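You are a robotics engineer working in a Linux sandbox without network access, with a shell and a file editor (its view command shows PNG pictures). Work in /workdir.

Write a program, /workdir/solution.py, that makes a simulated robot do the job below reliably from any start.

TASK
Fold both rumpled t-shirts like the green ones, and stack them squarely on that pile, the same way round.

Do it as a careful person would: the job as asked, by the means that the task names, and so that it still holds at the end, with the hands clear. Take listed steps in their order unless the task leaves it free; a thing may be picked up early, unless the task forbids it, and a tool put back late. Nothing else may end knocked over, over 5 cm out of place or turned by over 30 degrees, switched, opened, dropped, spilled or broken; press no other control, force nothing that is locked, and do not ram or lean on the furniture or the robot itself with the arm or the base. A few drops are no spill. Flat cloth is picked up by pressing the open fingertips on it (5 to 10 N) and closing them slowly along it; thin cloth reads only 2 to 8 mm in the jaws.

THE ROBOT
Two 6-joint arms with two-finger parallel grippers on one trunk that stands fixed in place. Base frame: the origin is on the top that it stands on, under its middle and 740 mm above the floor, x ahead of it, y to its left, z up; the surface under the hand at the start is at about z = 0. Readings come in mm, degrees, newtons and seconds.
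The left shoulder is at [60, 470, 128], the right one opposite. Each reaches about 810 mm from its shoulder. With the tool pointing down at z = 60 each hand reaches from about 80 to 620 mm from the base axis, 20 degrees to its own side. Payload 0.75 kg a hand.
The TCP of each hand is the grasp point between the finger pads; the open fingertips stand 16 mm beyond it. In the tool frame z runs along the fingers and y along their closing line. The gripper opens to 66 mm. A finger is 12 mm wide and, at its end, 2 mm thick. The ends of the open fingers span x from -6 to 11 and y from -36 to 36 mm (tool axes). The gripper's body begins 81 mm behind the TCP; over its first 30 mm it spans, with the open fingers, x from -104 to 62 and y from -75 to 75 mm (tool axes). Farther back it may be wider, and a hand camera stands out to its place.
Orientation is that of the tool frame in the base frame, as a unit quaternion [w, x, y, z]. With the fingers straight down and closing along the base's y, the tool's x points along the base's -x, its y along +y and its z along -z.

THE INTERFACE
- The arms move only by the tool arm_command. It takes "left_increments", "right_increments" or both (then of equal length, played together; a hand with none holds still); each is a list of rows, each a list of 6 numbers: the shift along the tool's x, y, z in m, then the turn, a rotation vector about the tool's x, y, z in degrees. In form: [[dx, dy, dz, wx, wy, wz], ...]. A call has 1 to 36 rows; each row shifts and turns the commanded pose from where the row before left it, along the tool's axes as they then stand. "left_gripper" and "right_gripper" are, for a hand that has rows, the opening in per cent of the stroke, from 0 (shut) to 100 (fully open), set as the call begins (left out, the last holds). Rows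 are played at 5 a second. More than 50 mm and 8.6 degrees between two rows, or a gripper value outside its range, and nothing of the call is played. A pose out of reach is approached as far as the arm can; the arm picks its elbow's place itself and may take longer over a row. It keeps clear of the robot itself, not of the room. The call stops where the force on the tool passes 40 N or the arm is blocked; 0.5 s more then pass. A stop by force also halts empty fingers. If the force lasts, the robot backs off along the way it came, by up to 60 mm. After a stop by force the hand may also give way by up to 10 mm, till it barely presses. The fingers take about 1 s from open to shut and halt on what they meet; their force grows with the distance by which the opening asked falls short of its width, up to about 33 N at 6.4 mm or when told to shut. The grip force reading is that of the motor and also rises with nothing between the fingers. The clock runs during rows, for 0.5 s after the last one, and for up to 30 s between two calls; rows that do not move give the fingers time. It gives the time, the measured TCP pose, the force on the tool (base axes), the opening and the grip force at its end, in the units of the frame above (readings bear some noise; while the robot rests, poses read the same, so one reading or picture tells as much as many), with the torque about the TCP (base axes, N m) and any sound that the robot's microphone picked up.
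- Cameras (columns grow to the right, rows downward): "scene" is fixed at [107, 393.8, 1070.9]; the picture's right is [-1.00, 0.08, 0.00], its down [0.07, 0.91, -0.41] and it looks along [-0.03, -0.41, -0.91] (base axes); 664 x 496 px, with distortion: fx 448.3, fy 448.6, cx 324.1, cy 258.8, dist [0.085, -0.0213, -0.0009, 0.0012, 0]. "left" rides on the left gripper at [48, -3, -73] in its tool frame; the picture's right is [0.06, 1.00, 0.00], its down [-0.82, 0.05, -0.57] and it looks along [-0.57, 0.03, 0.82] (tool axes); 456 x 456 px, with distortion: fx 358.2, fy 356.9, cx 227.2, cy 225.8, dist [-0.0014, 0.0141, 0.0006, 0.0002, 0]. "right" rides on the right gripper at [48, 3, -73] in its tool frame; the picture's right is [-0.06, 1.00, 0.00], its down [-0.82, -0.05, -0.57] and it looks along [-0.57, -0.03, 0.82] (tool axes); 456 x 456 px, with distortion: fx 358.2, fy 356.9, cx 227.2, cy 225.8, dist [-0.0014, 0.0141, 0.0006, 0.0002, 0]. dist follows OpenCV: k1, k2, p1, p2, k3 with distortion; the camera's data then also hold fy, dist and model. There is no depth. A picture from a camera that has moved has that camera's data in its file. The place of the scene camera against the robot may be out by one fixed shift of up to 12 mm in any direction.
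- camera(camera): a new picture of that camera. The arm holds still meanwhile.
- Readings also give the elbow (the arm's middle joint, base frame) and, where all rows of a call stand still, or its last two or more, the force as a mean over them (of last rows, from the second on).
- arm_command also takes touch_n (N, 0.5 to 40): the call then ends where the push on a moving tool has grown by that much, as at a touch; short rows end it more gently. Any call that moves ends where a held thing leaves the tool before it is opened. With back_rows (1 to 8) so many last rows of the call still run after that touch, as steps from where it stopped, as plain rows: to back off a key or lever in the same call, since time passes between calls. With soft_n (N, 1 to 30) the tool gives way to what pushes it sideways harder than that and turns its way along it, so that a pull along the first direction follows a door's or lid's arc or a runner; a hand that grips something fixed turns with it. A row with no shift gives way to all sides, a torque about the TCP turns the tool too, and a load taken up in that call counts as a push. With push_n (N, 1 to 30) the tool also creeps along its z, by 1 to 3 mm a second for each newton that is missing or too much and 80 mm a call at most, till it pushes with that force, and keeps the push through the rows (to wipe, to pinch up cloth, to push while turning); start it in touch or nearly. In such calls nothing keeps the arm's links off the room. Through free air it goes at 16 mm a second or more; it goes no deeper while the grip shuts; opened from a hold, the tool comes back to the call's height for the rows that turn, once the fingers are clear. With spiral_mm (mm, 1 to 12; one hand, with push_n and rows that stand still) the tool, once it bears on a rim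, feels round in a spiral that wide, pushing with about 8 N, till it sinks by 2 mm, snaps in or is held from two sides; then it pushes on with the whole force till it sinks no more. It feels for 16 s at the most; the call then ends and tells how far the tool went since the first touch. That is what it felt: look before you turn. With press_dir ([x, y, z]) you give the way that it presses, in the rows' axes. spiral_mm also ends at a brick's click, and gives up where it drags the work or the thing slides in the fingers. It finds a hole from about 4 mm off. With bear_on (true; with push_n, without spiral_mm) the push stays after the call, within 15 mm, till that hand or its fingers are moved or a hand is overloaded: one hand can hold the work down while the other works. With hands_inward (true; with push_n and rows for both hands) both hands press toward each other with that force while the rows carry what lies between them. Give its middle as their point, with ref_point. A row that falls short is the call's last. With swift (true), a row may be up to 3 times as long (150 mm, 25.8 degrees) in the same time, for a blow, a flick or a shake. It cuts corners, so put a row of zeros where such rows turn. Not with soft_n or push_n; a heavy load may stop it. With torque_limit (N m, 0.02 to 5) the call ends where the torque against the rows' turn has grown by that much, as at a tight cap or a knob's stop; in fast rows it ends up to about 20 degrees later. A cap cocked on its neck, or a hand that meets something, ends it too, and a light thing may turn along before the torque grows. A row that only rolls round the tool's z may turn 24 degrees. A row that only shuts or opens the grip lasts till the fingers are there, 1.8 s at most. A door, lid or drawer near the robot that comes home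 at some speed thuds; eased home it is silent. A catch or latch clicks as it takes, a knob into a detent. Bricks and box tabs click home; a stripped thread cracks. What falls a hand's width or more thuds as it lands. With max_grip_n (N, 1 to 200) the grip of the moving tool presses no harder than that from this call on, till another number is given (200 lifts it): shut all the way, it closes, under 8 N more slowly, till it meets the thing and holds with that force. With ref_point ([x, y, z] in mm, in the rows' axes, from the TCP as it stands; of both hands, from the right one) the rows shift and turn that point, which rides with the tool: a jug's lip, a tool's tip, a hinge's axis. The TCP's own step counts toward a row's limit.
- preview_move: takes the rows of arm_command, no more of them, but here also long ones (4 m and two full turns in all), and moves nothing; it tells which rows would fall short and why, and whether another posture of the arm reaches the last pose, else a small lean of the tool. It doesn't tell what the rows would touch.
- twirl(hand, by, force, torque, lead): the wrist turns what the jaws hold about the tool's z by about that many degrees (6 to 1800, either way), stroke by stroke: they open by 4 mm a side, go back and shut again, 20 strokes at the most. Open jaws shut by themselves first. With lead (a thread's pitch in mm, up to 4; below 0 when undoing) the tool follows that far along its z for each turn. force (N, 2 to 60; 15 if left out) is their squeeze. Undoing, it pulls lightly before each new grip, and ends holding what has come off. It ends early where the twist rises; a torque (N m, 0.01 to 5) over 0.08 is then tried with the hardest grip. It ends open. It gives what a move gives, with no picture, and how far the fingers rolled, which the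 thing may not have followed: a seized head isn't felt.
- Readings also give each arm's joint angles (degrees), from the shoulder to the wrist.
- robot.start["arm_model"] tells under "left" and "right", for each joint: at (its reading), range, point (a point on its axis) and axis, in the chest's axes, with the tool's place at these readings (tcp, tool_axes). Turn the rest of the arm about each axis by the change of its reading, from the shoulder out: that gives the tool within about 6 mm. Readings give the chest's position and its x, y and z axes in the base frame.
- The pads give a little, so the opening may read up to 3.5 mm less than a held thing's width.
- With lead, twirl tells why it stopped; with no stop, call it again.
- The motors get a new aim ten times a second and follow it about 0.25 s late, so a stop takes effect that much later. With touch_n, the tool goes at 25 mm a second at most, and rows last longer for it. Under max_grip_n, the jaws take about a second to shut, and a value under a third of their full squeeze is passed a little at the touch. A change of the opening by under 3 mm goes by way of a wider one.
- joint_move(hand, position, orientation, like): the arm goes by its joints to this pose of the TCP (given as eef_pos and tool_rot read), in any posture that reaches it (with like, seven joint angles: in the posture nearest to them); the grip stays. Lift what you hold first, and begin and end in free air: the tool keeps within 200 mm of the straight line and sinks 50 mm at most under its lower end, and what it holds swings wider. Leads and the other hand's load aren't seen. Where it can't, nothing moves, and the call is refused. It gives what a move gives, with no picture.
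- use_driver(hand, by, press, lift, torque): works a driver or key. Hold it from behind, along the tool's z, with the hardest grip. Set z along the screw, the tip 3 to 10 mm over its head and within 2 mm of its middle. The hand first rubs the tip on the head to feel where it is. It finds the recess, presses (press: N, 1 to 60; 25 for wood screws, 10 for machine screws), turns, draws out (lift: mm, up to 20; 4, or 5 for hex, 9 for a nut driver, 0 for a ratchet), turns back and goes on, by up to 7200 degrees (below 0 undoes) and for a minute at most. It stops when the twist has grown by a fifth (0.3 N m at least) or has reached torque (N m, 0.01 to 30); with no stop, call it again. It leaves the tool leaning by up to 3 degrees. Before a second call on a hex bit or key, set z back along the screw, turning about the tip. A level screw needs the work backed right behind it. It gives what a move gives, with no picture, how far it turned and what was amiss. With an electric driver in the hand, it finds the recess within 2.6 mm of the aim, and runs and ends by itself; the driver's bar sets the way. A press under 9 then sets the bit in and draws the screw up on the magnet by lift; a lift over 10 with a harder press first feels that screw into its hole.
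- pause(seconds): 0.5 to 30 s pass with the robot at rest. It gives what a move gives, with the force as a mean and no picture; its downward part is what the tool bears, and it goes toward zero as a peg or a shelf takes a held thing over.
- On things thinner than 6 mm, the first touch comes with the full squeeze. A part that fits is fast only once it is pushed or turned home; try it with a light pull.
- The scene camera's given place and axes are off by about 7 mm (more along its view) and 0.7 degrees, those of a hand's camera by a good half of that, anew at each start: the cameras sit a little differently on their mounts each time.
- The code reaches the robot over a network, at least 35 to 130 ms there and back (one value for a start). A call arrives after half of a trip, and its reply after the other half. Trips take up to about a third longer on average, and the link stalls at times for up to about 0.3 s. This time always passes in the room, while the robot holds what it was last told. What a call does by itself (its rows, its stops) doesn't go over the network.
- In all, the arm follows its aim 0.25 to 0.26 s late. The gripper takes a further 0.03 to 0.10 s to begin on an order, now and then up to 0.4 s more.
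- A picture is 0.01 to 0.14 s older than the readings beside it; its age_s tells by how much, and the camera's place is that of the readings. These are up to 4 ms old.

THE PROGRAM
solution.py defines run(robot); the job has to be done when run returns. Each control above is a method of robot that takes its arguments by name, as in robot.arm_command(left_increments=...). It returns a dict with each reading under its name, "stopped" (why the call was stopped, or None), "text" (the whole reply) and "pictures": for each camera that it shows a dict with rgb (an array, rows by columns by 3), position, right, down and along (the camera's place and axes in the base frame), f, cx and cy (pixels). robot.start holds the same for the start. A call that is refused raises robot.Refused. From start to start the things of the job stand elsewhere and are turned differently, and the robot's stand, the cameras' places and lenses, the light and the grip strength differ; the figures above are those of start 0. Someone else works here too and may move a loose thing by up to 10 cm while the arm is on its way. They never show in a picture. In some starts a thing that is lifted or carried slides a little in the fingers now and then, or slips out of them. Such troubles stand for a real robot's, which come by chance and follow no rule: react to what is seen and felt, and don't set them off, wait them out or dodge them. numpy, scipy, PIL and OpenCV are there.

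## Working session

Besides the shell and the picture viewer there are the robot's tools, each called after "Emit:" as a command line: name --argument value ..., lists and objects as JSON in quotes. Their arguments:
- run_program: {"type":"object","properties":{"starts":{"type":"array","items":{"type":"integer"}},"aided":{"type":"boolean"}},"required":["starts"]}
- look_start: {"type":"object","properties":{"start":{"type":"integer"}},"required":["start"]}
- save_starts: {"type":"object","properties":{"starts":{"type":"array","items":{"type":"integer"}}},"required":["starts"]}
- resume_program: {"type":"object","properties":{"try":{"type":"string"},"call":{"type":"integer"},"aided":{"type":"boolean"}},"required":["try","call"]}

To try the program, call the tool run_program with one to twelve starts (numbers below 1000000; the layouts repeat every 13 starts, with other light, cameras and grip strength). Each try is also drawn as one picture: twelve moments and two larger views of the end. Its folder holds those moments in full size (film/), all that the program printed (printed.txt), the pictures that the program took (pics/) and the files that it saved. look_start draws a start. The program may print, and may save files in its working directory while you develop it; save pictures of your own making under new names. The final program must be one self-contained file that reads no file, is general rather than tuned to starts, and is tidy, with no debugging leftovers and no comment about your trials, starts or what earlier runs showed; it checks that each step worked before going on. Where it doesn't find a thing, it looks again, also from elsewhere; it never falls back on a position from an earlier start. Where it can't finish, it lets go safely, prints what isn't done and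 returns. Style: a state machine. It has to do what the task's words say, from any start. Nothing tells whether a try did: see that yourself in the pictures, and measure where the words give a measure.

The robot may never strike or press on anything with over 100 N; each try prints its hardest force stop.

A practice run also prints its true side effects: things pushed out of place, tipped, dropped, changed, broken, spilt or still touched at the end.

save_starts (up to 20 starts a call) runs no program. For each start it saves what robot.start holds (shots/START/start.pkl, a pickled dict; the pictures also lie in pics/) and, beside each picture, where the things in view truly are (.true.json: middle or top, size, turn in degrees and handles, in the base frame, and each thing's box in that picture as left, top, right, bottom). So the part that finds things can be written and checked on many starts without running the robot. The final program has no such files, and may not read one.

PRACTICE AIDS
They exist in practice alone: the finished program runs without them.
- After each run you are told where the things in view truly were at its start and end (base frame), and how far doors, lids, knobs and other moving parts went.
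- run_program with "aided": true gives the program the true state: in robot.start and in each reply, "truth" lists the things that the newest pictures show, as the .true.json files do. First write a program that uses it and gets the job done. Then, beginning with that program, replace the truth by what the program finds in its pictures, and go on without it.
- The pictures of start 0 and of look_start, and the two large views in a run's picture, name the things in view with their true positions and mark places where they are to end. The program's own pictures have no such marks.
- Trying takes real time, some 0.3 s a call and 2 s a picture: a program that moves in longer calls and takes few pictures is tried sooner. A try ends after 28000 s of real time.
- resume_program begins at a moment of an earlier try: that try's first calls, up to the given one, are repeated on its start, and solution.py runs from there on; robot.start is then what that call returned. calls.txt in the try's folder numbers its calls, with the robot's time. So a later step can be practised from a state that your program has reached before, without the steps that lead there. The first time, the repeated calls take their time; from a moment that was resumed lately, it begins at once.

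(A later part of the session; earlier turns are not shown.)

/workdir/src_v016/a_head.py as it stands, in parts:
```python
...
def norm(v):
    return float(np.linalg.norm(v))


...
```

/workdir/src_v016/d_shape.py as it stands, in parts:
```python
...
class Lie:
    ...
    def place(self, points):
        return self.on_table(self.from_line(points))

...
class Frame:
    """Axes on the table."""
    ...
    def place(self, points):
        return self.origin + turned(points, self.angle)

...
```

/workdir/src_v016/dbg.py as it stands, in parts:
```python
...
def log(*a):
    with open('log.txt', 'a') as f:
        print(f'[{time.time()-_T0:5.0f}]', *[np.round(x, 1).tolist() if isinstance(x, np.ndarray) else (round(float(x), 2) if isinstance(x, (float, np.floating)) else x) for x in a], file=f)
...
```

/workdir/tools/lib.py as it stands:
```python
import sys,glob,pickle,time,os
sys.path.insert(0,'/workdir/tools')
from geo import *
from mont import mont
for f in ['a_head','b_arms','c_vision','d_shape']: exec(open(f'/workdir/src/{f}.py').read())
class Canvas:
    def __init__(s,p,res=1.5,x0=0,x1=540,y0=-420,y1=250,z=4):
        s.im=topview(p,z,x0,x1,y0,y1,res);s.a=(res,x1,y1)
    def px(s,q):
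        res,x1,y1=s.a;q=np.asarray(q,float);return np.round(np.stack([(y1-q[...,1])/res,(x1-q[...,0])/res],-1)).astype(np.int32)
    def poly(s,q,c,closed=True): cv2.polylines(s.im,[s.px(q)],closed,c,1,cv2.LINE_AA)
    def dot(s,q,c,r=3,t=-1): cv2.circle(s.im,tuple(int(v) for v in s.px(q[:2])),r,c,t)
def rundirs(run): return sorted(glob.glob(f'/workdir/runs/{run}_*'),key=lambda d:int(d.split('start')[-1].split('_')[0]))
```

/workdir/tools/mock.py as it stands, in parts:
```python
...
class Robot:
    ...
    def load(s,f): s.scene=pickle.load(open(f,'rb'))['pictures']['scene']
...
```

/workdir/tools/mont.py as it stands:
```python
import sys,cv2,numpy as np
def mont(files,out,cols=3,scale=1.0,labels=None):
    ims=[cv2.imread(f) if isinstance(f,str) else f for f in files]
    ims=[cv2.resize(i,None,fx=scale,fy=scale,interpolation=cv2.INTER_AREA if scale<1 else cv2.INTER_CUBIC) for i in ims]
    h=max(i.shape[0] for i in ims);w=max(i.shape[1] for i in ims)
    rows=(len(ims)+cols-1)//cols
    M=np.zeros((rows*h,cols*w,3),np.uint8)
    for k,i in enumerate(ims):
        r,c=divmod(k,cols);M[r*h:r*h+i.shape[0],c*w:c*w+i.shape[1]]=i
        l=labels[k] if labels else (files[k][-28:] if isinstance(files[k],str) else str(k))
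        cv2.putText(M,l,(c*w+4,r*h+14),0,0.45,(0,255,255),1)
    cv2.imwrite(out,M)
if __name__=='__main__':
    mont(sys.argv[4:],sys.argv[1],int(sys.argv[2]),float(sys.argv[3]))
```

View /workdir/pics/m1.png

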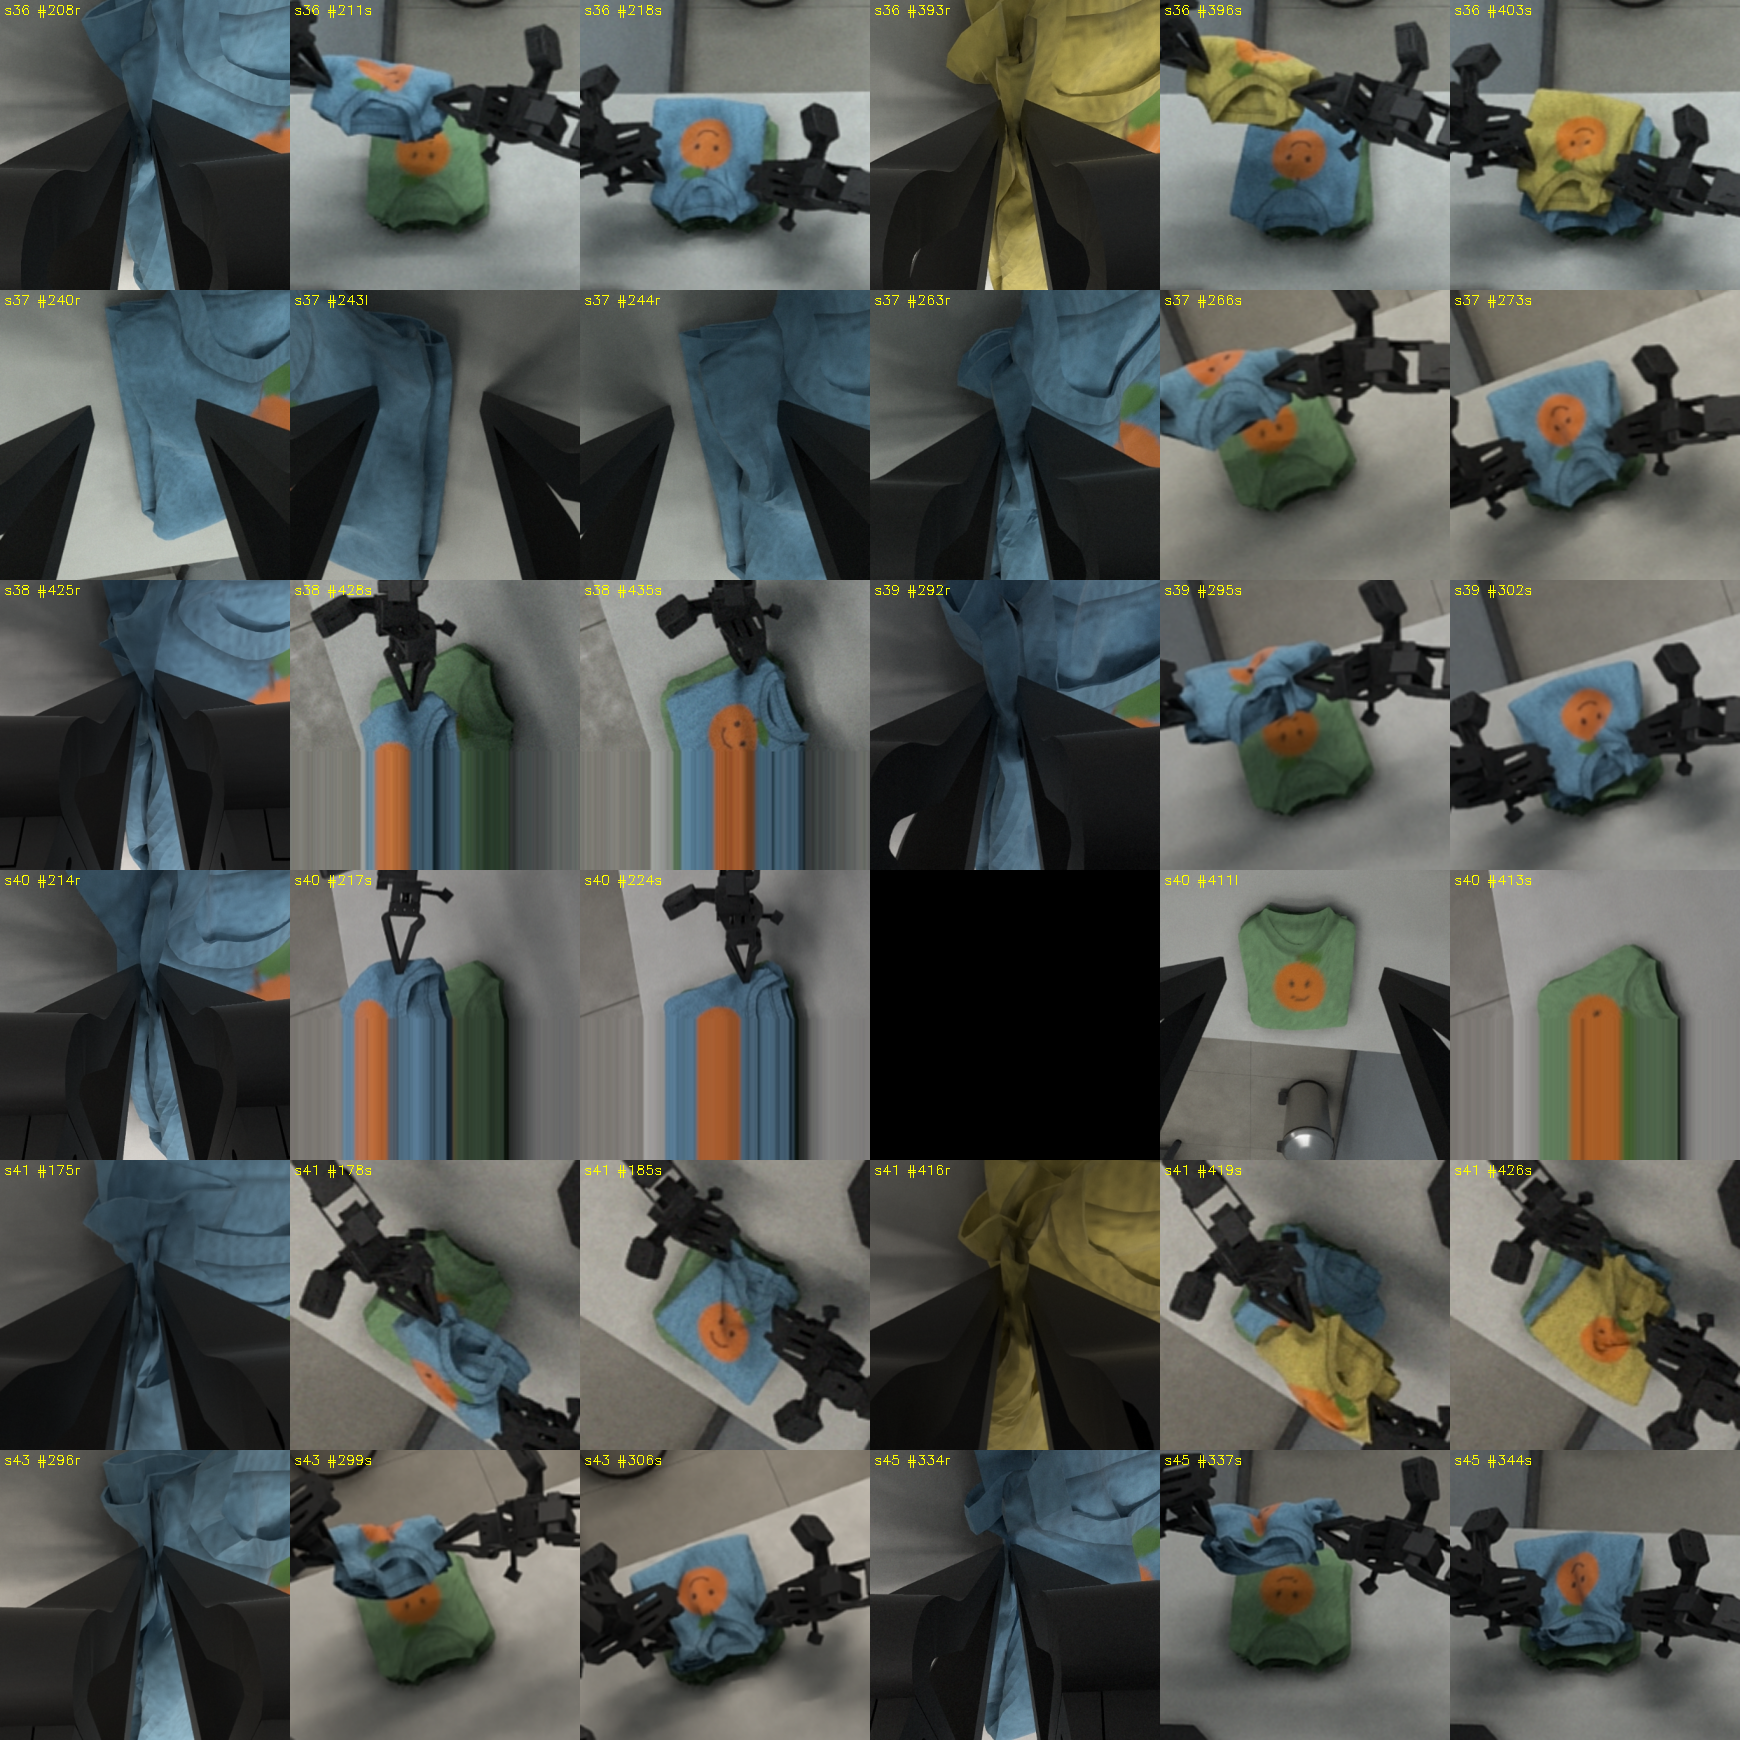

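```bash
cd /workdir && awk '/#209 /,/#225 /' runs/016_start36/log.txt | grep -v -e resync| cut -c9-150;  awk '/#222 /,/#229 /' runs/016_start40/log.txt | grep -v -e resync| cut -c9-150; COLS=5 python tools/pk.py 016 check_stack '[-1]' 380; python - <<'EOF'
import pickle,glob,re,numpy as np
for st in (36,37,38,39,40,41,43,45):
    d=f'/workdir/runs/016_start{st}';cur=None;pics=[]
    for l in open(d+'/log.txt'):
        if 'STATE' in l: cur=l.split()[-1]
        m=re.search(r'#(\d+) pic (\w+)',l)
        if m: pics.append((int(m[1]),m[2],cur))
        if '] stacked' in l:
            a=[p for p in pics if p[2]=='stack'][-1]
            for n,c,_ in (a,pics[-1]):
                t=pickle.load(open(f'{d}/rec/{n:03d}_{c}.pkl','rb'))['truth']
                print(st,n,[(x['name'][:6],np.round(x['centre']).astype(int).tolist(),x.get('size') and np.round(x['size']).astype(int).tolist(),round(x['top_z'])) for x in t if 'shirt' in x['name'] and x['centre'][1]>200])
EOF
```

```text
   #209 t=303.4 l n=10 p=[319.4, -36.8, 248.8] F=[-1.8, 4.7, -2.9] o=5.5 ff=33.0  
   #209 t=303.4 r n=10 p=[353.3, -177.7, 249.5] F=[-2.8, -1.9, -2.3] o=3.9 ff=33.2  
   #210 t=306.9 l n=14 p=[364.1, 369.4, 261.9] F=[3.6, -0.8, 1.4] o=5.5 ff=32.8  
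   #210 t=306.9 r n=14 p=[348.8, 223.2, 231.7] F=[-2.5, -6.3, -0.4] o=3.9 ff=33.2  
   traced {'left': [-3, 0, -8, -1, -1, 1], 'right': [0, 0, 12, 0, -53, 0]}
   #211 pic scene
   #212 t=308.5 l n=4 p=[410.3, 365.4, 229.2] F=[-3.7, 0.5, -2.2] o=5.5 ff=32.9  
   #212 t=308.5 r n=4 p=[404.5, 221.0, 216.7] F=[-3.4, -7.5, -2.1] o=3.9 ff=32.9  
   traced {'left': [6, 1, -3, 0, 0, 0], 'right': [-2, 1, -1, 0, -57, 0]}
   #213 t=309.8 l n=3 p=[404.2, 366.8, 169.6] F=[1.1, -0.8, 1.5] o=5.5 ff=33.6  
   #213 t=309.8 r n=3 p=[386.0, 224.5, 164.7] F=[0.2, 1.2, 1.4] o=3.9 ff=32.9  
   traced {'left': [-6, 1, -5, 0, -1, 0], 'right': [-1, -2, -9, 0, -50, 0]}
   #214 t=311.1 l n=3 p=[355.9, 370.6, 124.6] F=[3.5, -1.2, -0.1] o=5.5 ff=33.1  
   #214 t=311.1 r n=3 p=[344.1, 224.4, 112.7] F=[1.4, 3.1, 1.0] o=3.9 ff=32.8  
   traced {'left': [-1, -1, 6, 0, 1, 0], 'right': [-2, 1, 11, 0, -40, 0]}
   #215 t=312.1 l n=2 p=[320.9, 372.0, 97.0] F=[3.7, -0.1, 0.0] o=5.5 ff=32.8  
   #215 t=312.1 r n=2 p=[305.5, 226.0, 93.6] F=[-2.1, -6.0, -0.5] o=3.9 ff=33.6  
   traced {'left': [0, -1, -1, 0, 0, 0], 'right': [4, 1, -2, 0, -33, 0]}
   #216 t=312.9 l n=1 p=[314.3, 372.5, 80.5] F=[-0.1, -0.1, 1.8] o=5.5 ff=32.6  
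   #216 t=312.9 r n=1 p=[305.0, 227.4, 78.7] F=[-0.9, -0.7, 2.0] o=3.9 ff=32.8  
   traced {'left': [-1, -2, -5, 0, -1, 0], 'right': [-3, 0, -8, 0, -32, 0]}
   #217 t=314.0 l n=1 p=[313.8, 369.6, 67.5] F=[0.4, 1.0, 2.5] o=5.5 ff=33.1  
   #217 t=314.0 r n=1 p=[302.8, 228.1, 62.1] F=[1.3, 0.1, 1.2] o=3.9 ff=33.0  
   traced {'left': [0, 1, 1, 0, 0, 0], 'right': [0, 0, 2, 0, -32, 0]}
   #218 pic scene
   #219 t=315.4 l n=1 p=[313.3, 368.8, 66.8] F=[1.0, 0.2, 0.7] o=26.5 ff=0.1 left_gripper=39 right_gripper=39 
   #219 t=315.4 r n=1 p=[301.7, 227.8, 59.9] F=[0.7, 1.8, 1.4] o=25.7 ff=0.0 left_gripper=39 right_gripper=39 
   #220 t=316.4 l n=2 p=[313.1, 384.4, 64.0] F=[4.5, -0.7, -1.0] o=26.5 ff=0.0  
   #220 t=316.4 r n=2 p=[298.8, 213.8, 55.4] F=[2.8, 8.4, 1.8] o=25.4 ff=0.1  
   traced {'left': [1, 3, 4, 0, 0, 0], 'right': [3, -3, 7, 0, 1, 0]}
   #221 t=317.3 l n=1 p=[312.8, 404.6, 67.8] F=[3.6, -0.1, -0.9] o=26.5 ff=0.1  
   #221 t=317.3 r n=1 p=[300.3, 194.2, 56.4] F=[2.1, 6.5, 0.7] o=25.4 ff=0.1  
   traced {'left': [2, 0, 0, 0, 0, 0], 'right': [1, -1, 6, 0, 1, 0]}
   #222 t=318.3 l n=2 p=[308.4, 412.2, 136.9] F=[-1.5, -1.4, -1.8] o=26.5 ff=0.1  
   #222 t=318.3 r n=2 p=[305.7, 182.8, 121.7] F=[-0.3, 0.6, -2.1] o=25.7 ff=0.0  
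STATE check_stack
   #223 t=321.4 r n=12 p=[389.7, -470.6, 211.0] F=[3.4, 0.2, 0.6] o=25.7 ff=0.2 swift=True 
   #224 t=323.8 l n=6 p=[315.0, 313.3, 313.8] F=[-3.6, 2.5, -3.5] o=65.9 ff=0.1 swift=True left_gripper=100 
   #225 pic left
   #222 t=328.7 l n=1 p=[310.8, 359.5, 79.2] F=[1.0, 0.3, 2.0] o=6.3 ff=21.3  
   #222 t=328.7 r n=1 p=[304.4, 225.6, 73.4] F=[-2.9, -4.9, 0.1] o=5.8 ff=21.4  
   traced {'left': [-1, 0, -4, 0, -1, 0], 'right': [-2, 2, -3, 0, -33, 0]}
   #223 t=329.5 l n=1 p=[310.5, 360.3, 67.8] F=[0.4, -1.0, 2.6] o=6.3 ff=21.1  
   #223 t=329.5 r n=1 p=[302.7, 227.1, 62.6] F=[-2.4, -5.7, 1.6] o=5.8 ff=20.8  
   traced {'left': [0, -1, 1, 0, 0, 0], 'right': [-1, 1, 1, 1, -33, 0]}
   #224 pic scene
   #225 t=335.4 l n=1 p=[309.8, 360.4, 66.7] F=[-0.1, -0.7, 2.3] o=26.4 ff=0.1 left_gripper=39 right_gripper=39 
   #225 t=335.4 r n=1 p=[302.8, 227.7, 61.6] F=[-2.0, -4.4, 1.4] o=25.7 ff=0.1 left_gripper=39 right_gripper=39 
   #226 t=336.5 l n=2 p=[311.3, 376.6, 65.0] F=[3.1, -0.7, -0.8] o=26.4 ff=0.0  
   #226 t=336.5 r n=2 p=[298.2, 213.3, 56.6] F=[2.6, 8.4, 0.8] o=24.8 ff=0.1  
   traced {'left': [-1, 1, 3, 0, 1, 0], 'right': [4, -4, 6, 0, 0, 0]}
   #227 t=337.4 l n=1 p=[310.8, 394.8, 68.9] F=[2.9, -0.3, -0.9] o=26.4 ff=0.1  
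   #227 t=337.4 r n=1 p=[300.1, 192.4, 57.1] F=[1.8, 7.3, -0.8] o=25.3 ff=0.0  
   traced {'left': [0, 1, -1, 0, 0, 0], 'right': [2, 0, 6, 0, 1, 0]}
   #228 t=338.4 l n=2 p=[305.8, 401.5, 139.1] F=[0.6, -0.6, -1.5] o=26.4 ff=0.0  
   #228 t=338.4 r n=2 p=[301.2, 182.7, 123.0] F=[0.4, 1.0, -2.2] o=25.7 ff=0.0  
STATE check_stack
   #229 t=341.6 r n=12 p=[387.5, -471.4, 213.1] F=[3.1, 0.9, -0.1] o=25.7 ff=0.0 swift=True Traceback (most recent call last):
  File "<stdin>", line 12, in <module>
KeyError: 'top_z'
```

View /workdir/pics/m1.png

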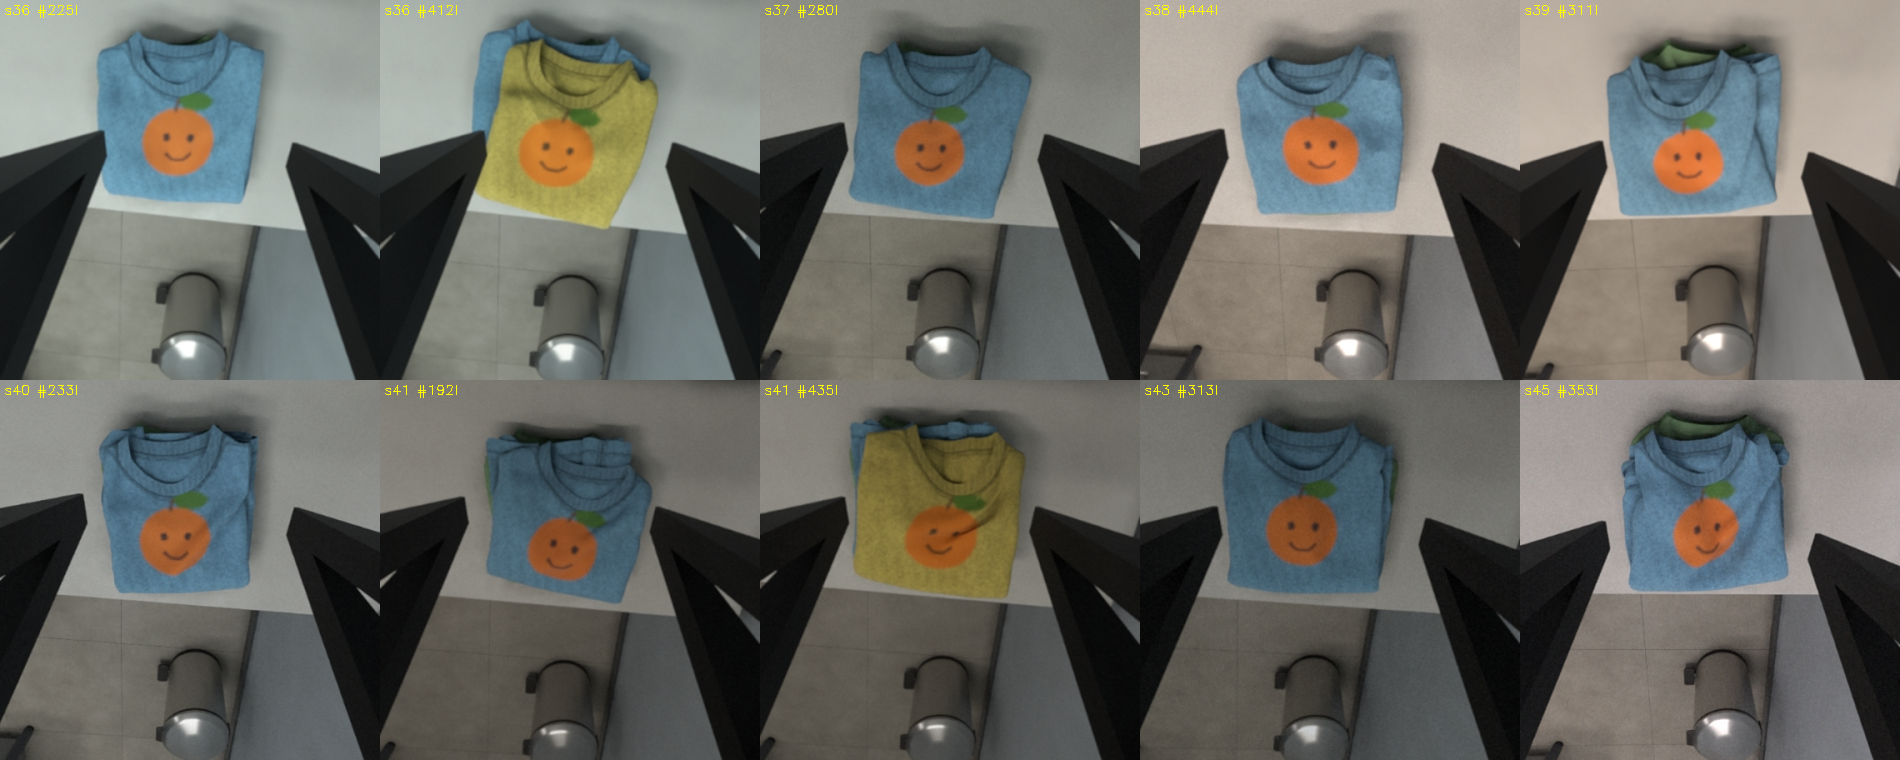

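```bash
cd /workdir && cat > tools/stk.py <<'EOF'
import pickle,glob,re,sys,numpy as np
for d in sorted(glob.glob(f'/workdir/runs/{sys.argv[1]}_*')):
    pics=[]
    for l in open(d+'/log.txt'):
        m=re.search(r'#(\d+) pic (\w+)',l)
        if m: pics.append((int(m[1]),m[2]))
        if '] stacked' in l or (len(sys.argv)>2 and '] packet' in l):
            n,c=pics[-1];t=pickle.load(open(f'{d}/rec/{n:03d}_{c}.pkl','rb')).get('truth',[])
            print(d[-7:],n,l[8:].strip())
            for x in t:
                if 'shirt' in x['name'] and (x['centre'][1]>200 and x['centre'][2]>20 if 'stacked' in l else abs(x['centre'][1])<200):
                    c=np.array(x.get('corners',[[0,0]]))[:,:2]
                    print('      ',x['name'][:6],np.round(x['centre']).astype(int).tolist(),x.get('size'),x.get('top_z'),x.get('turn_deg',x.get('yaw_deg')),'box',c.mean(0).round(),np.linalg.norm(np.diff(c,axis=0),axis=1)[:2].round(),x.get('open_share',''))
EOF
python tools/stk.py 016 p; python - <<'EOF'
import pickle
for x in pickle.load(open('/workdir/runs/016_start36/rec/412_left.pkl','rb'))['truth']: print(x)
EOF
```

```text
start36 197 packet [287.2, -116.9] -165.29 [185.2, 180.6] 7.37 0.99 None
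       blue t [308, -117, 15] None 45.0 None box [ 302. -116.] [162. 175.] 
start36 225 stacked [11.6, 12.4] 2.26 [184.4, 180.1] 12.48 0.98 None
       blue t [347, 284, 55] None 86.0 None box [343. 286.] [162. 176.] 
       folded [340, 275, 30] [180.0, 199.0, 20.0] None None box [0. 0.] [] 
start36 382 packet [272.7, -84.0] -157.89 [186.4, 166.3] 7.38 0.97 None
       yellow [292, -84, 13] None 43.0 None box [294. -86.] [160. 165.] 
start36 412 stacked [1.7, -5.3] -1.46 [177.4, 164.9] 10.67 0.98 None
       yellow [352, 298, 78] None 107.0 None box [349. 293.] [169. 150.] 
       blue t [340, 279, 52] None 81.0 None box [337. 282.] [177. 175.] 
       folded [331, 273, 30] [180.0, 199.0, 20.0] None None box [0. 0.] [] 
start37 236 packet [279.1, -96.6] -165.1 [185.4, 179.4] 9.34 0.98 None
       blue t [264, -123, 14] None 41.0 None box [ 258. -128.] [181. 167.] 
start37 252 packet [279.6, -101.7] -163.49 [187.3, 173.1] 10.56 0.97 None
       blue t [265, -127, 14] None 39.0 None box [ 260. -131.] [181. 164.] 
start37 280 stacked [1.3, 5.2] -5.35 [187.6, 184.2] 14.48 0.98 is not folded square
       blue t [356, 289, 54] None 77.0 None box [350. 289.] [168. 177.] 
       folded [348, 292, 30] [180.0, 199.0, 20.0] None None box [0. 0.] [] 
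start38 414 packet [260.9, -85.7] -158.51 [183.1, 171.7] 9.5 0.98 None
       blue t [277, -62, 13] None 37.0 None box [273. -61.] [160. 174.] 
start38 444 stacked [12.2, -1.9] 3.95 [176.7, 176.4] 11.0 0.98 None
       blue t [342, 299, 56] None 80.0 None box [340. 297.] [161. 175.] 
       folded [346, 288, 30] [180.0, 199.0, 20.0] None None box [0. 0.] [] 
start39 281 packet [287.8, -102.2] -167.83 [181.6, 190.3] 4.86 0.98 None
       blue t [304, -110, 13] None 38.0 None box [ 295. -110.] [192. 157.] 
start39 311 stacked [-6.0, 14.5] 2.49 [179.2, 193.7] 10.47 0.98 does not lie squarely on the pile
       blue t [363, 280, 55] None 80.0 None box [354. 281.] [192. 167.] 
       folded [349, 295, 30] [180.0, 199.0, 20.0] None None box [0. 0.] [] 
start40 203 packet [274.6, -87.8] -159.18 [183.4, 166.0] 6.59 0.98 None
       blue t [291, -86, 14] None 37.0 None box [284. -88.] [150. 169.] 
start40 233 stacked [6.5, 20.8] 5.47 [186.0, 168.0] 5.54 0.99 does not lie squarely on the pile
       blue t [349, 275, 53] None 78.0 None box [344. 275.] [151. 171.] 
       folded [341, 271, 30] [180.0, 199.0, 20.0] None None box [0. 0.] [] 
start40 413 packet [275.5, -102.5] -159.9 [182.1, 180.3] 5.12 0.97 does not show its front in the middle
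       blue t [296, -102, 14] None 39.0 None box [ 286. -108.] [177. 183.] 
start41 164 packet [286.7, -104.0] -169.25 [192.9, 171.6] 4.73 0.99 None
       blue t [301, -97, 15] None 42.0 None box [ 288. -102.] [172. 194.] 
start41 192 stacked [7.0, -3.0] -2.88 [182.4, 182.6] 12.12 0.95 None
       blue t [355, 294, 57] None 84.0 None box [343. 285.] [174. 192.] 
       folded [341, 284, 30] [180.0, 199.0, 20.0] None None box [0. 0.] [] 
start41 405 packet [290.5, -79.7] -165.74 [184.0, 172.8] 4.44 0.97 None
       yellow [297, -75, 13] None 42.0 None box [292. -78.] [179. 168.] 
start41 435 stacked [3.1, -12.0] -1.35 [173.0, 177.7] 9.72 0.97 is not the size of the green ones
       yellow [356, 306, 81] None 110.0 None box [350. 306.] [181. 160.] 
       blue t [355, 294, 53] None 78.0 None box [343. 285.] [175. 195.] 
       folded [341, 284, 30] [180.0, 199.0, 20.0] None None box [0. 0.] [] 
start42 171 packet [282.3, -106.6] -163.99 [181.2, 179.8] 8.12 0.99 does not show its front in the middle
       blue t [264, -119, 14] None 36.0 None box [ 260. -120.] [179. 172.] 
start42 307 packet [286.9, -100.9] -166.35 [182.7, 180.9] 8.48 0.99 does not show its front in the middle
       blue t [270, -111, 15] None 43.0 None box [ 263. -114.] [179. 175.] 
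start43 285 packet [280.6, -93.2] -164.17 [184.3, 191.0] 4.29 0.99 None
       blue t [287, -101, 13] None 44.0 None box [281. -99.] [180. 169.] 
start43 313 stacked [6.6, 15.1] 2.62 [186.7, 184.2] 8.59 0.98 None
       blue t [352, 273, 53] None 74.0 None box [348. 277.] [183. 168.] 
       folded [349, 294, 30] [180.0, 199.0, 20.0] None None box [0. 0.] [] 
start44 200 packet [289.2, -117.3] -168.25 [189.2, 176.9] 4.21 0.99 does not show its front in the middle
       blue t [293, -119, 14] None 43.0 None box [ 280. -126.] [165. 189.] 
start44 391 packet [301.9, -83.2] -159.64 [173.9, 186.6] 7.6 0.98 does not show its front in the middle
       blue t [295, -87, 13] None 43.0 None box [295. -86.] [172. 169.] 
start45 323 packet [279.9, -101.5] -164.2 [182.6, 184.8] 4.95 0.97 None
       blue t [288, -117, 14] None 40.0 None box [ 280. -116.] [189. 151.] 
start45 353 stacked [-8.6, 5.2] 3.92 [176.7, 185.0] 11.02 0.97 None
       blue t [367, 291, 55] None 85.0 None box [361. 294.] [191. 146.] 
       folded [349, 295, 30] [180.0, 199.0, 20.0] None None box [0. 0.] [] 
start46 416 packet [286.5, -112.2] -168.04 [197.1, 187.9] 5.05 0.97 None
       blue t [289, -104, 15] None 41.0 None box [ 277. -106.] [172. 177.] 
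start47 252 packet [281.3, -92.9] -161.19 [177.8, 168.2] 8.7 0.99 does not show its front in the middle
       blue t [284, -90, 13] None 46.0 None box [278. -93.] [161. 177.] 
{'name': 'yellow t-shirt', 'centre': [352.0, 298.0, 78.0], 'corners': [[446.0, 354.0, 71.0], [279.0, 383.0, 72.0], [258.0, 234.0, 74.0], [413.0, 200.0, 86.0]], 'top_z': 107.0, 'own_corners': [[260.0, 286.0, 55.0], [292.0, 340.0, 65.0], [324.0, 271.0, 80.0], [343.0, 354.0, 85.0]], 'lies_open': 0.25, 'neck': [264.0, 306.0, 57.0]}
{'name': 'blue t-shirt', 'centre': [340.0, 279.0, 52.0], 'corners': [[435.0, 352.0, 55.0], [260.0, 379.0, 55.0], [245.0, 205.0, 54.0], [408.0, 194.0, 66.0]], 'top_z': 81.0, 'own_corners': [[241.0, 264.0, 49.0], [261.0, 330.0, 49.0], [338.0, 305.0, 49.0], [368.0, 260.0, 46.0]], 'lies_open': 0.28, 'neck': [246.0, 290.0, 45.0]}
{'name': 'folded green t-shirt', 'centre': [331.0, 273.0, 30.0], 'size': [180.0, 199.0, 20.0], 'yaw': 88.0, 'tilt': 0, 'foot_top_z': [20.0, 41.0]}
{'name': 'folded green t-shirt', 'centre': [330.0, 269.0, 10.0], 'size': [180.0, 199.0, 20.0], 'yaw': 90.0, 'tilt': 0, 'foot_top_z': [-2.0, 22.0]}
{'name': 'grey plug', 'centre': [433.0, -705.0, 6.0], 'size': [17.0, 11.0, 49.0], 'yaw': 0.0, 'tilt': 90, 'foot_top_z': [0.0, 11.0]}
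{'name': 'red plug', 'centre': [292.0, -698.0, 7.0], 'size': [16.0, 14.0, 53.0], 'yaw': 0.0, 'tilt': 90, 'foot_top_z': [0.0, 14.0]}
{'name': 'blue plug', 'centre': [386.0, -730.0, 7.0], 'size': [16.0, 14.0, 53.0], 'yaw': 0.0, 'tilt': 90, 'foot_top_z': [0.0, 14.0]}
{'name': 'black plug', 'centre': [339.0, -740.0, 6.0], 'size': [17.0, 11.0, 49.0], 'yaw': 0.0, 'tilt': 90, 'foot_top_z': [0.0, 11.0]}
```

```bash
cd /workdir && cat > tools/half.py <<'EOF'
exec(open('/workdir/tools/lib.py').read())
import re
run=sys.argv[1];only=eval(sys.argv[2]);ims=[];lab=[]
for d in rundirs(run):
    st=int(d.split('start')[-1].split('_')[0])
    if st not in only: continue
    for l in open(d+'/log.txt'):
        m=re.search(r'#(\d+) pic scene',l)
        if m: last=int(m[1])
        nums=lambda:[float(x) for x in re.findall(r'-?\d+\.?\d*',l[8:])]
        if '] strip' in l: v=nums();F=Frame(v[:2],v[2]);n0=last
        if '] half' in l: h=nums();n1=last
        if '] packet' in l and n1:
            hem,neck,ov,drawn,mid=h[:5]
            for n in (n0,n1,last):
                r=pickle.load(open(f'{d}/rec/{n:03d}_scene.pkl','rb'));c=Canvas(r['pictures']['scene'],res=1.3,x0=20,x1=500,y0=-260,y1=70,z=8)
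                if n==n0: c.dot(F.place(h[5:7]),(0,0,255));c.dot(F.place(h[7:9]),(0,0,255))
                else:
                    c.poly(F.place([[hem+drawn+150,mid+88],[hem+drawn,mid+88],[hem+drawn,mid-88],[hem+drawn+150,mid-88]]),(0,255,255),False)
                    for a,b in (h[5:7],h[7:9]): c.dot(F.place((drawn+hem-ov+neck-a,mid+b)),(0,0,255))
                ims.append(c.im);lab.append(f'    s{st} #{n}')
            n1=None
mont(ims,'/workdir/pics/m1.png',6,1,lab)
EOF
python tools/half.py 016 '(39,40,41,43,44,45,46)'
```

```text
(no output)
```

View /workdir/pics/m1.png

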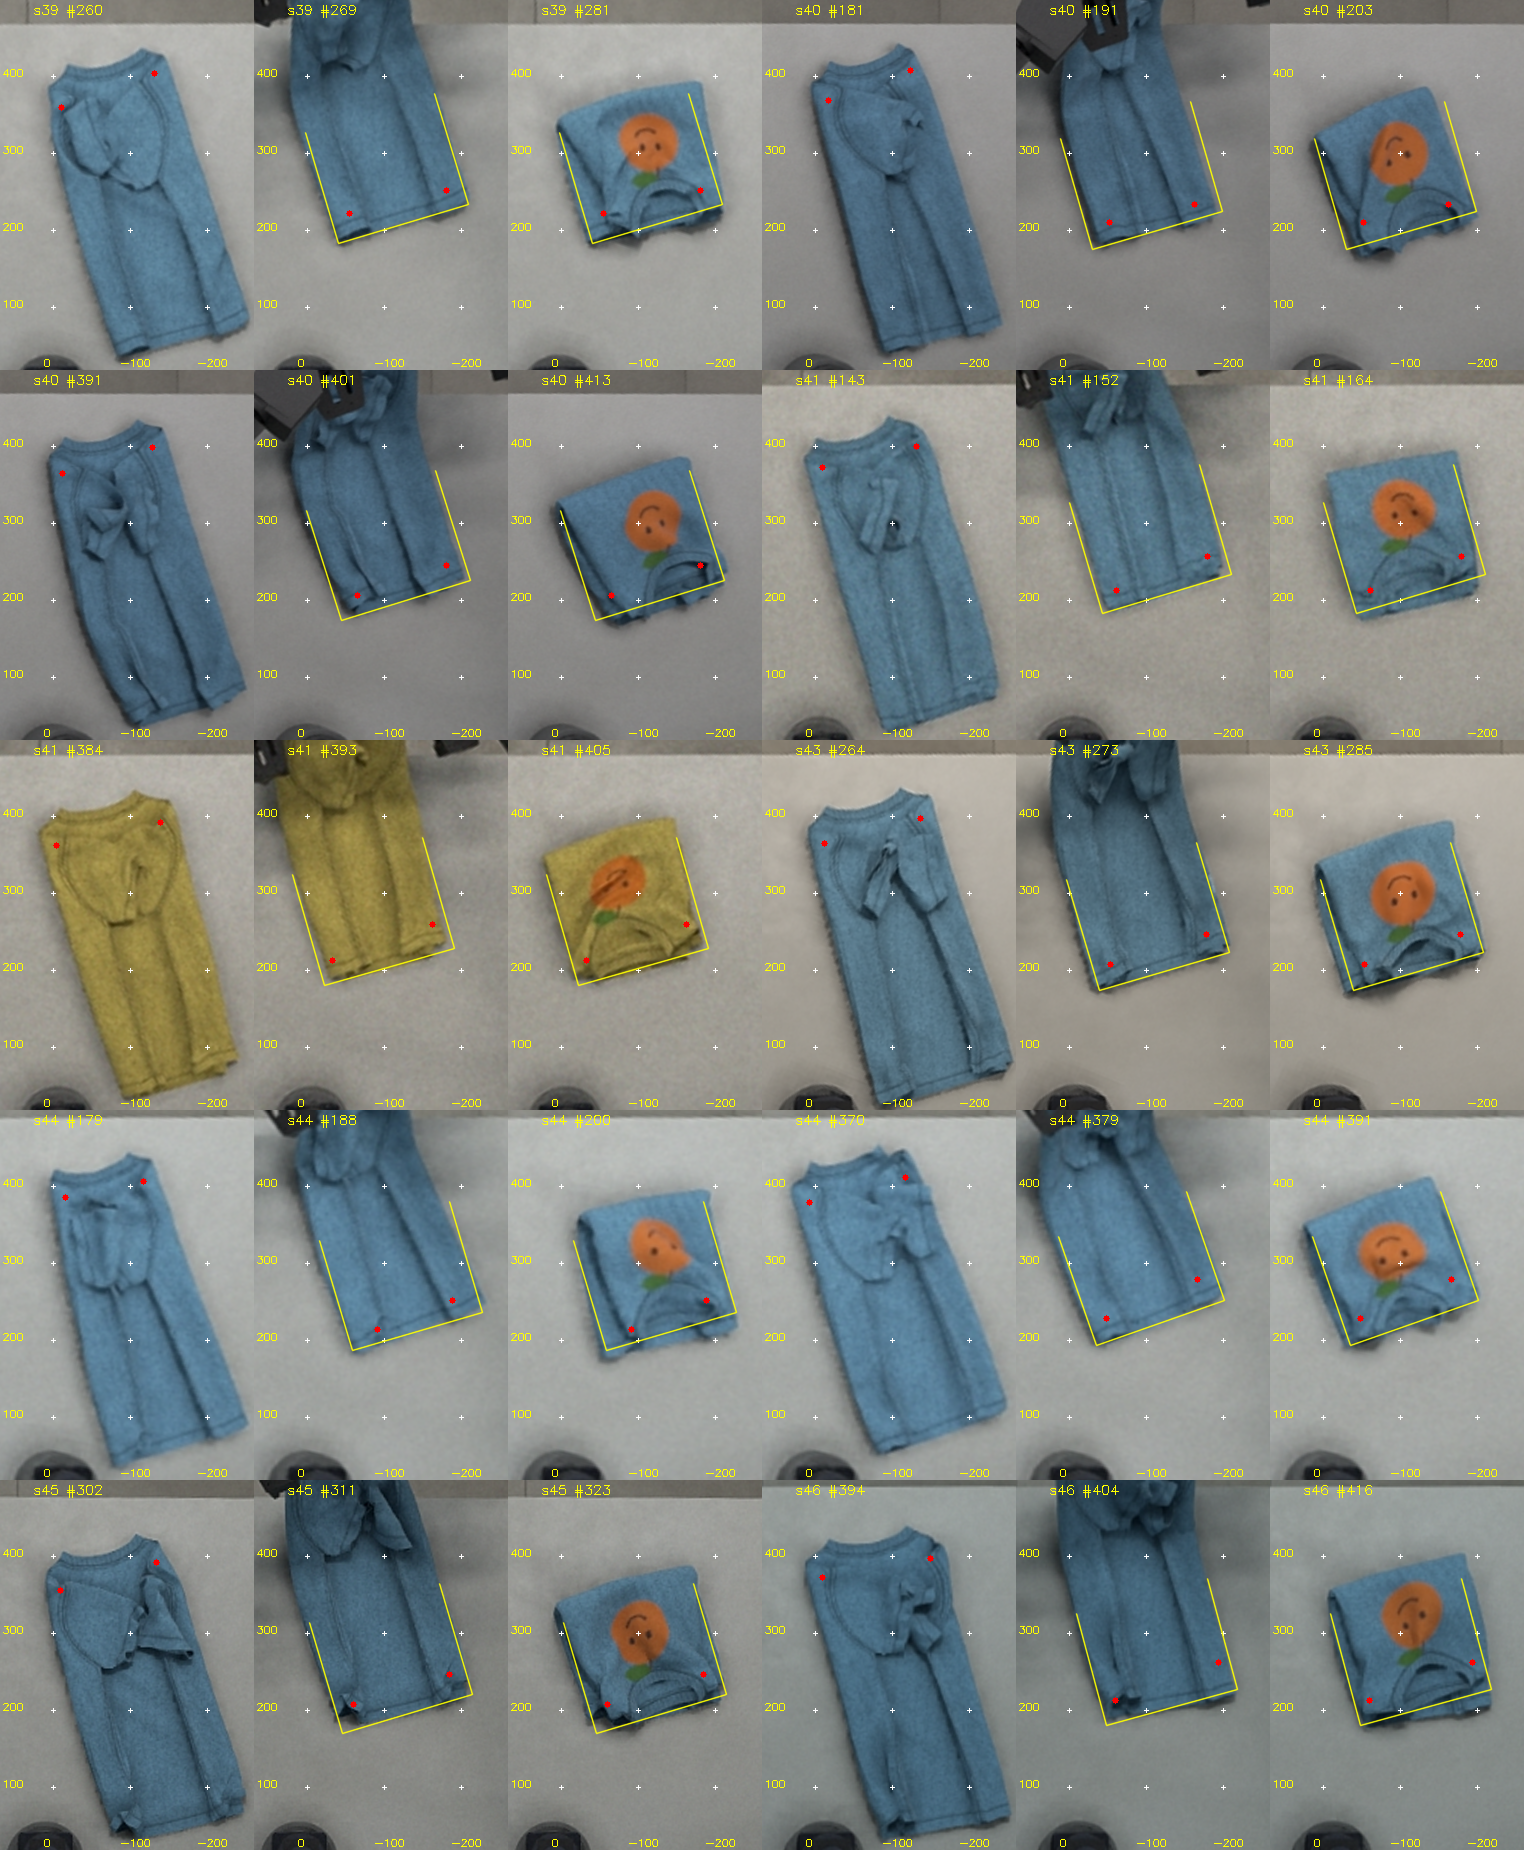

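```bash
cd /workdir && python - <<'EOF'
import pickle,glob,re,numpy as np
from scipy.spatial.transform import Rotation as R
def tips(r,h):
    q=r[h+'_tool_rot'];return np.array(r[h+'_eef_pos'])+R.from_quat([*q[1:],q[0]]).apply([2,0,16])
for st in (36,37,38,39,40,41,43,45):
    d=f'/workdir/runs/016_start{st}';cur=None;pics=[]
    for l in open(d+'/log.txt'):
        if 'STATE' in l: cur=l.split()[-1]
        m=re.search(r'#(\d+) pic (\w+)',l)
        if m: pics.append((int(m[1]),m[2],cur))
        if '] stacked' in l:
            a=[p for p in pics if p[2]=='stack']
            for n,c,_ in (a[-2],a[-1],pics[-1]):
                r=pickle.load(open(f'{d}/rec/{n:03d}_{c}.pkl','rb'))
                t=max((x for x in r['truth'] if 'corners' in x),key=lambda x:x['centre'][2])
                g=[x['centre'][:2] for x in r['truth'] if 'folded' in x['name']][:1]
                print(st,n,t['centre'],np.array(t['corners']).astype(int).tolist(),'neck',t['neck'],'L',tips(r,'left').round(),'R',tips(r,'right').round(),g)
            print()
EOF
```

```text
36 211 [378.0, 305.0, 202.0] [[414, 233, 166], [436, 395, 170], [319, 371, 274], [315, 228, 221]] neck [313.0, 304.0, 218.0] L [362. 363. 247.] R [353. 238. 227.] [[348.0, 295.0]]
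36 218 [356.0, 300.0, 56.0] [[444, 380, 50], [276, 377, 52], [269, 232, 63], [426, 218, 68]] neck [264.0, 302.0, 43.0] L [311. 363.  53.] R [305. 241.  52.] [[348.0, 295.0]]
36 225 [347.0, 284.0, 55.0] [[427, 209, 68], [427, 371, 47], [251, 367, 59], [266, 199, 60]] neck [254.0, 278.0, 45.0] L [309. 313. 299.] R [ 387. -471.  195.] [[340.0, 275.0]]

36 396 [382.0, 296.0, 237.0] [[441, 367, 195], [331, 360, 284], [311, 232, 264], [396, 215, 177]] neck [314.0, 300.0, 244.0] L [369. 347. 269.] R [344. 246. 259.] [[331.0, 273.0]]
36 403 [354.0, 298.0, 80.0] [[446, 354, 73], [282, 369, 98], [253, 253, 73], [413, 200, 83]] neck [265.0, 306.0, 63.0] L [318. 356.  84.] R [297. 253.  82.] [[331.0, 273.0]]
36 412 [352.0, 298.0, 78.0] [[446, 354, 71], [279, 383, 72], [258, 234, 74], [413, 200, 86]] neck [264.0, 306.0, 57.0] L [307. 313. 297.] R [ 382. -465.  192.] [[331.0, 273.0]]

37 266 [384.0, 291.0, 207.0] [[431, 377, 161], [329, 356, 268], [323, 212, 235], [415, 206, 150]] neck [322.0, 283.0, 223.0] L [358. 348. 248.] R [356. 236. 233.] [[349.0, 294.0]]
37 273 [358.0, 290.0, 56.0] [[440, 372, 54], [278, 358, 74], [273, 217, 76], [422, 192, 61]] neck [265.0, 281.0, 43.0] L [308. 349.  54.] R [307. 239.  60.] [[349.0, 294.0]]
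37 280 [356.0, 289.0, 54.0] [[440, 370, 52], [273, 386, 58], [263, 209, 56], [422, 190, 62]] neck [260.0, 286.0, 42.0] L [295. 297. 300.] R [ 385. -470.  197.] [[348.0, 292.0]]

38 428 [377.0, 313.0, 214.0] [[428, 243, 165], [409, 404, 181], [304, 376, 249], [318, 236, 204]] neck [311.0, 317.0, 214.0] L [353. 367. 253.] R [348. 247. 225.] [[349.0, 295.0]]
38 435 [346.0, 307.0, 58.0] [[423, 229, 64], [423, 391, 53], [261, 379, 50], [267, 225, 56]] neck [260.0, 307.0, 50.0] L [304. 364.  54.] R [297. 242.  67.] [[349.0, 295.0]]
38 444 [342.0, 299.0, 56.0] [[427, 225, 61], [418, 386, 49], [244, 368, 58], [269, 208, 52]] neck [255.0, 288.0, 43.0] L [283. 334. 296.] R [ 382. -476.  195.] [[346.0, 288.0]]

39 295 [387.0, 283.0, 198.0] [[442, 376, 163], [321, 362, 244], [331, 211, 223], [422, 188, 158]] neck [331.0, 274.0, 210.0] L [355. 350. 244.] R [363. 231. 225.] [[349.0, 295.0]]
39 302 [362.0, 282.0, 58.0] [[434, 189, 51], [428, 380, 61], [266, 362, 53], [281, 208, 81]] neck [278.0, 266.0, 47.0] L [301. 348.  55.] R [315. 227.  69.] [[349.0, 295.0]]
39 311 [363.0, 280.0, 55.0] [[440, 188, 64], [428, 380, 61], [262, 367, 52], [288, 188, 53]] neck [277.0, 264.0, 43.0] L [302. 275. 302.] R [ 387. -475.  197.] [[349.0, 295.0]]

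40 217 [389.0, 297.0, 213.0] [[452, 229, 174], [448, 379, 184], [316, 357, 264], [323, 219, 199]] neck [322.0, 288.0, 226.0] L [359. 350. 252.] R [350. 241. 226.] [[348.0, 295.0]]
40 224 [356.0, 297.0, 54.0] [[435, 224, 51], [435, 375, 53], [262, 361, 62], [270, 216, 46]] neck [269.0, 289.0, 52.0] L [308. 354.  53.] R [305. 240.  53.] [[348.0, 295.0]]
40 233 [349.0, 275.0, 53.0] [[435, 208, 60], [421, 358, 51], [250, 348, 54], [268, 187, 40]] neck [262.0, 260.0, 49.0] L [288. 290. 297.] R [ 385. -472.  197.] [[341.0, 271.0]]

41 178 [382.0, 303.0, 208.0] [[439, 386, 179], [325, 367, 246], [316, 249, 222], [388, 224, 146]] neck [354.0, 301.0, 231.0] L [363. 348. 254.] R [360. 242. 238.] [[348.0, 295.0]]
41 185 [361.0, 300.0, 59.0] [[445, 378, 67], [276, 367, 49], [259, 243, 51], [418, 208, 51]] neck [299.0, 296.0, 45.0] L [309. 348.  54.] R [304. 244.  55.] [[348.0, 295.0]]
41 192 [355.0, 294.0, 57.0] [[419, 203, 52], [441, 376, 58], [250, 359, 51], [261, 203, 53]] neck [278.0, 311.0, 55.0] L [298. 289. 300.] R [ 386. -472.  197.] [[341.0, 284.0]]

41 419 [384.0, 304.0, 232.0] [[421, 398, 205], [318, 349, 269], [321, 238, 258], [407, 222, 185]] neck [318.0, 316.0, 239.0] L [367. 346. 271.] R [362. 244. 254.] [[341.0, 284.0]]
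41 426 [357.0, 303.0, 84.0] [[430, 393, 81], [279, 357, 84], [272, 239, 79], [417, 212, 75]] neck [271.0, 312.0, 64.0] L [314. 348.  83.] R [310. 244.  90.] [[341.0, 284.0]]
41 435 [356.0, 306.0, 81.0] [[419, 213, 76], [435, 393, 75], [275, 391, 67], [271, 228, 86]] neck [268.0, 315.0, 60.0] L [310. 309. 301.] R [ 386. -470.  195.] [[341.0, 284.0]]

43 299 [379.0, 300.0, 191.0] [[436, 391, 182], [318, 363, 241], [317, 229, 207], [417, 220, 133]] neck [307.0, 300.0, 205.0] L [362. 353. 243.] R [351. 236. 227.] [[349.0, 295.0]]
43 306 [358.0, 292.0, 55.0] [[430, 386, 59], [276, 372, 53], [275, 223, 45], [434, 201, 52]] neck [269.0, 293.0, 56.0] L [312. 353.  55.] R [305. 236.  60.] [[349.0, 295.0]]
43 313 [352.0, 273.0, 53.0] [[434, 187, 46], [428, 370, 49], [260, 363, 45], [268, 188, 36]] neck [257.0, 268.0, 48.0] L [299. 276. 297.] R [ 386. -477.  196.] [[349.0, 294.0]]

45 337 [391.0, 293.0, 192.0] [[452, 212, 162], [420, 391, 163], [317, 343, 221], [343, 223, 190]] neck [325.0, 279.0, 224.0] L [360. 346. 241.] R [374. 232. 224.] [[349.0, 295.0]]
45 344 [368.0, 290.0, 56.0] [[446, 200, 60], [422, 391, 54], [284, 358, 42], [294, 207, 42]] neck [279.0, 279.0, 51.0] L [308. 345.  54.] R [323. 227.  57.] [[349.0, 295.0]]
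45 353 [367.0, 291.0, 55.0] [[447, 200, 58], [428, 390, 63], [283, 374, 49], [286, 211, 42]] neck [278.0, 285.0, 48.0] L [317. 290. 299.] R [ 388. -473.  191.] [[349.0, 295.0]]
```

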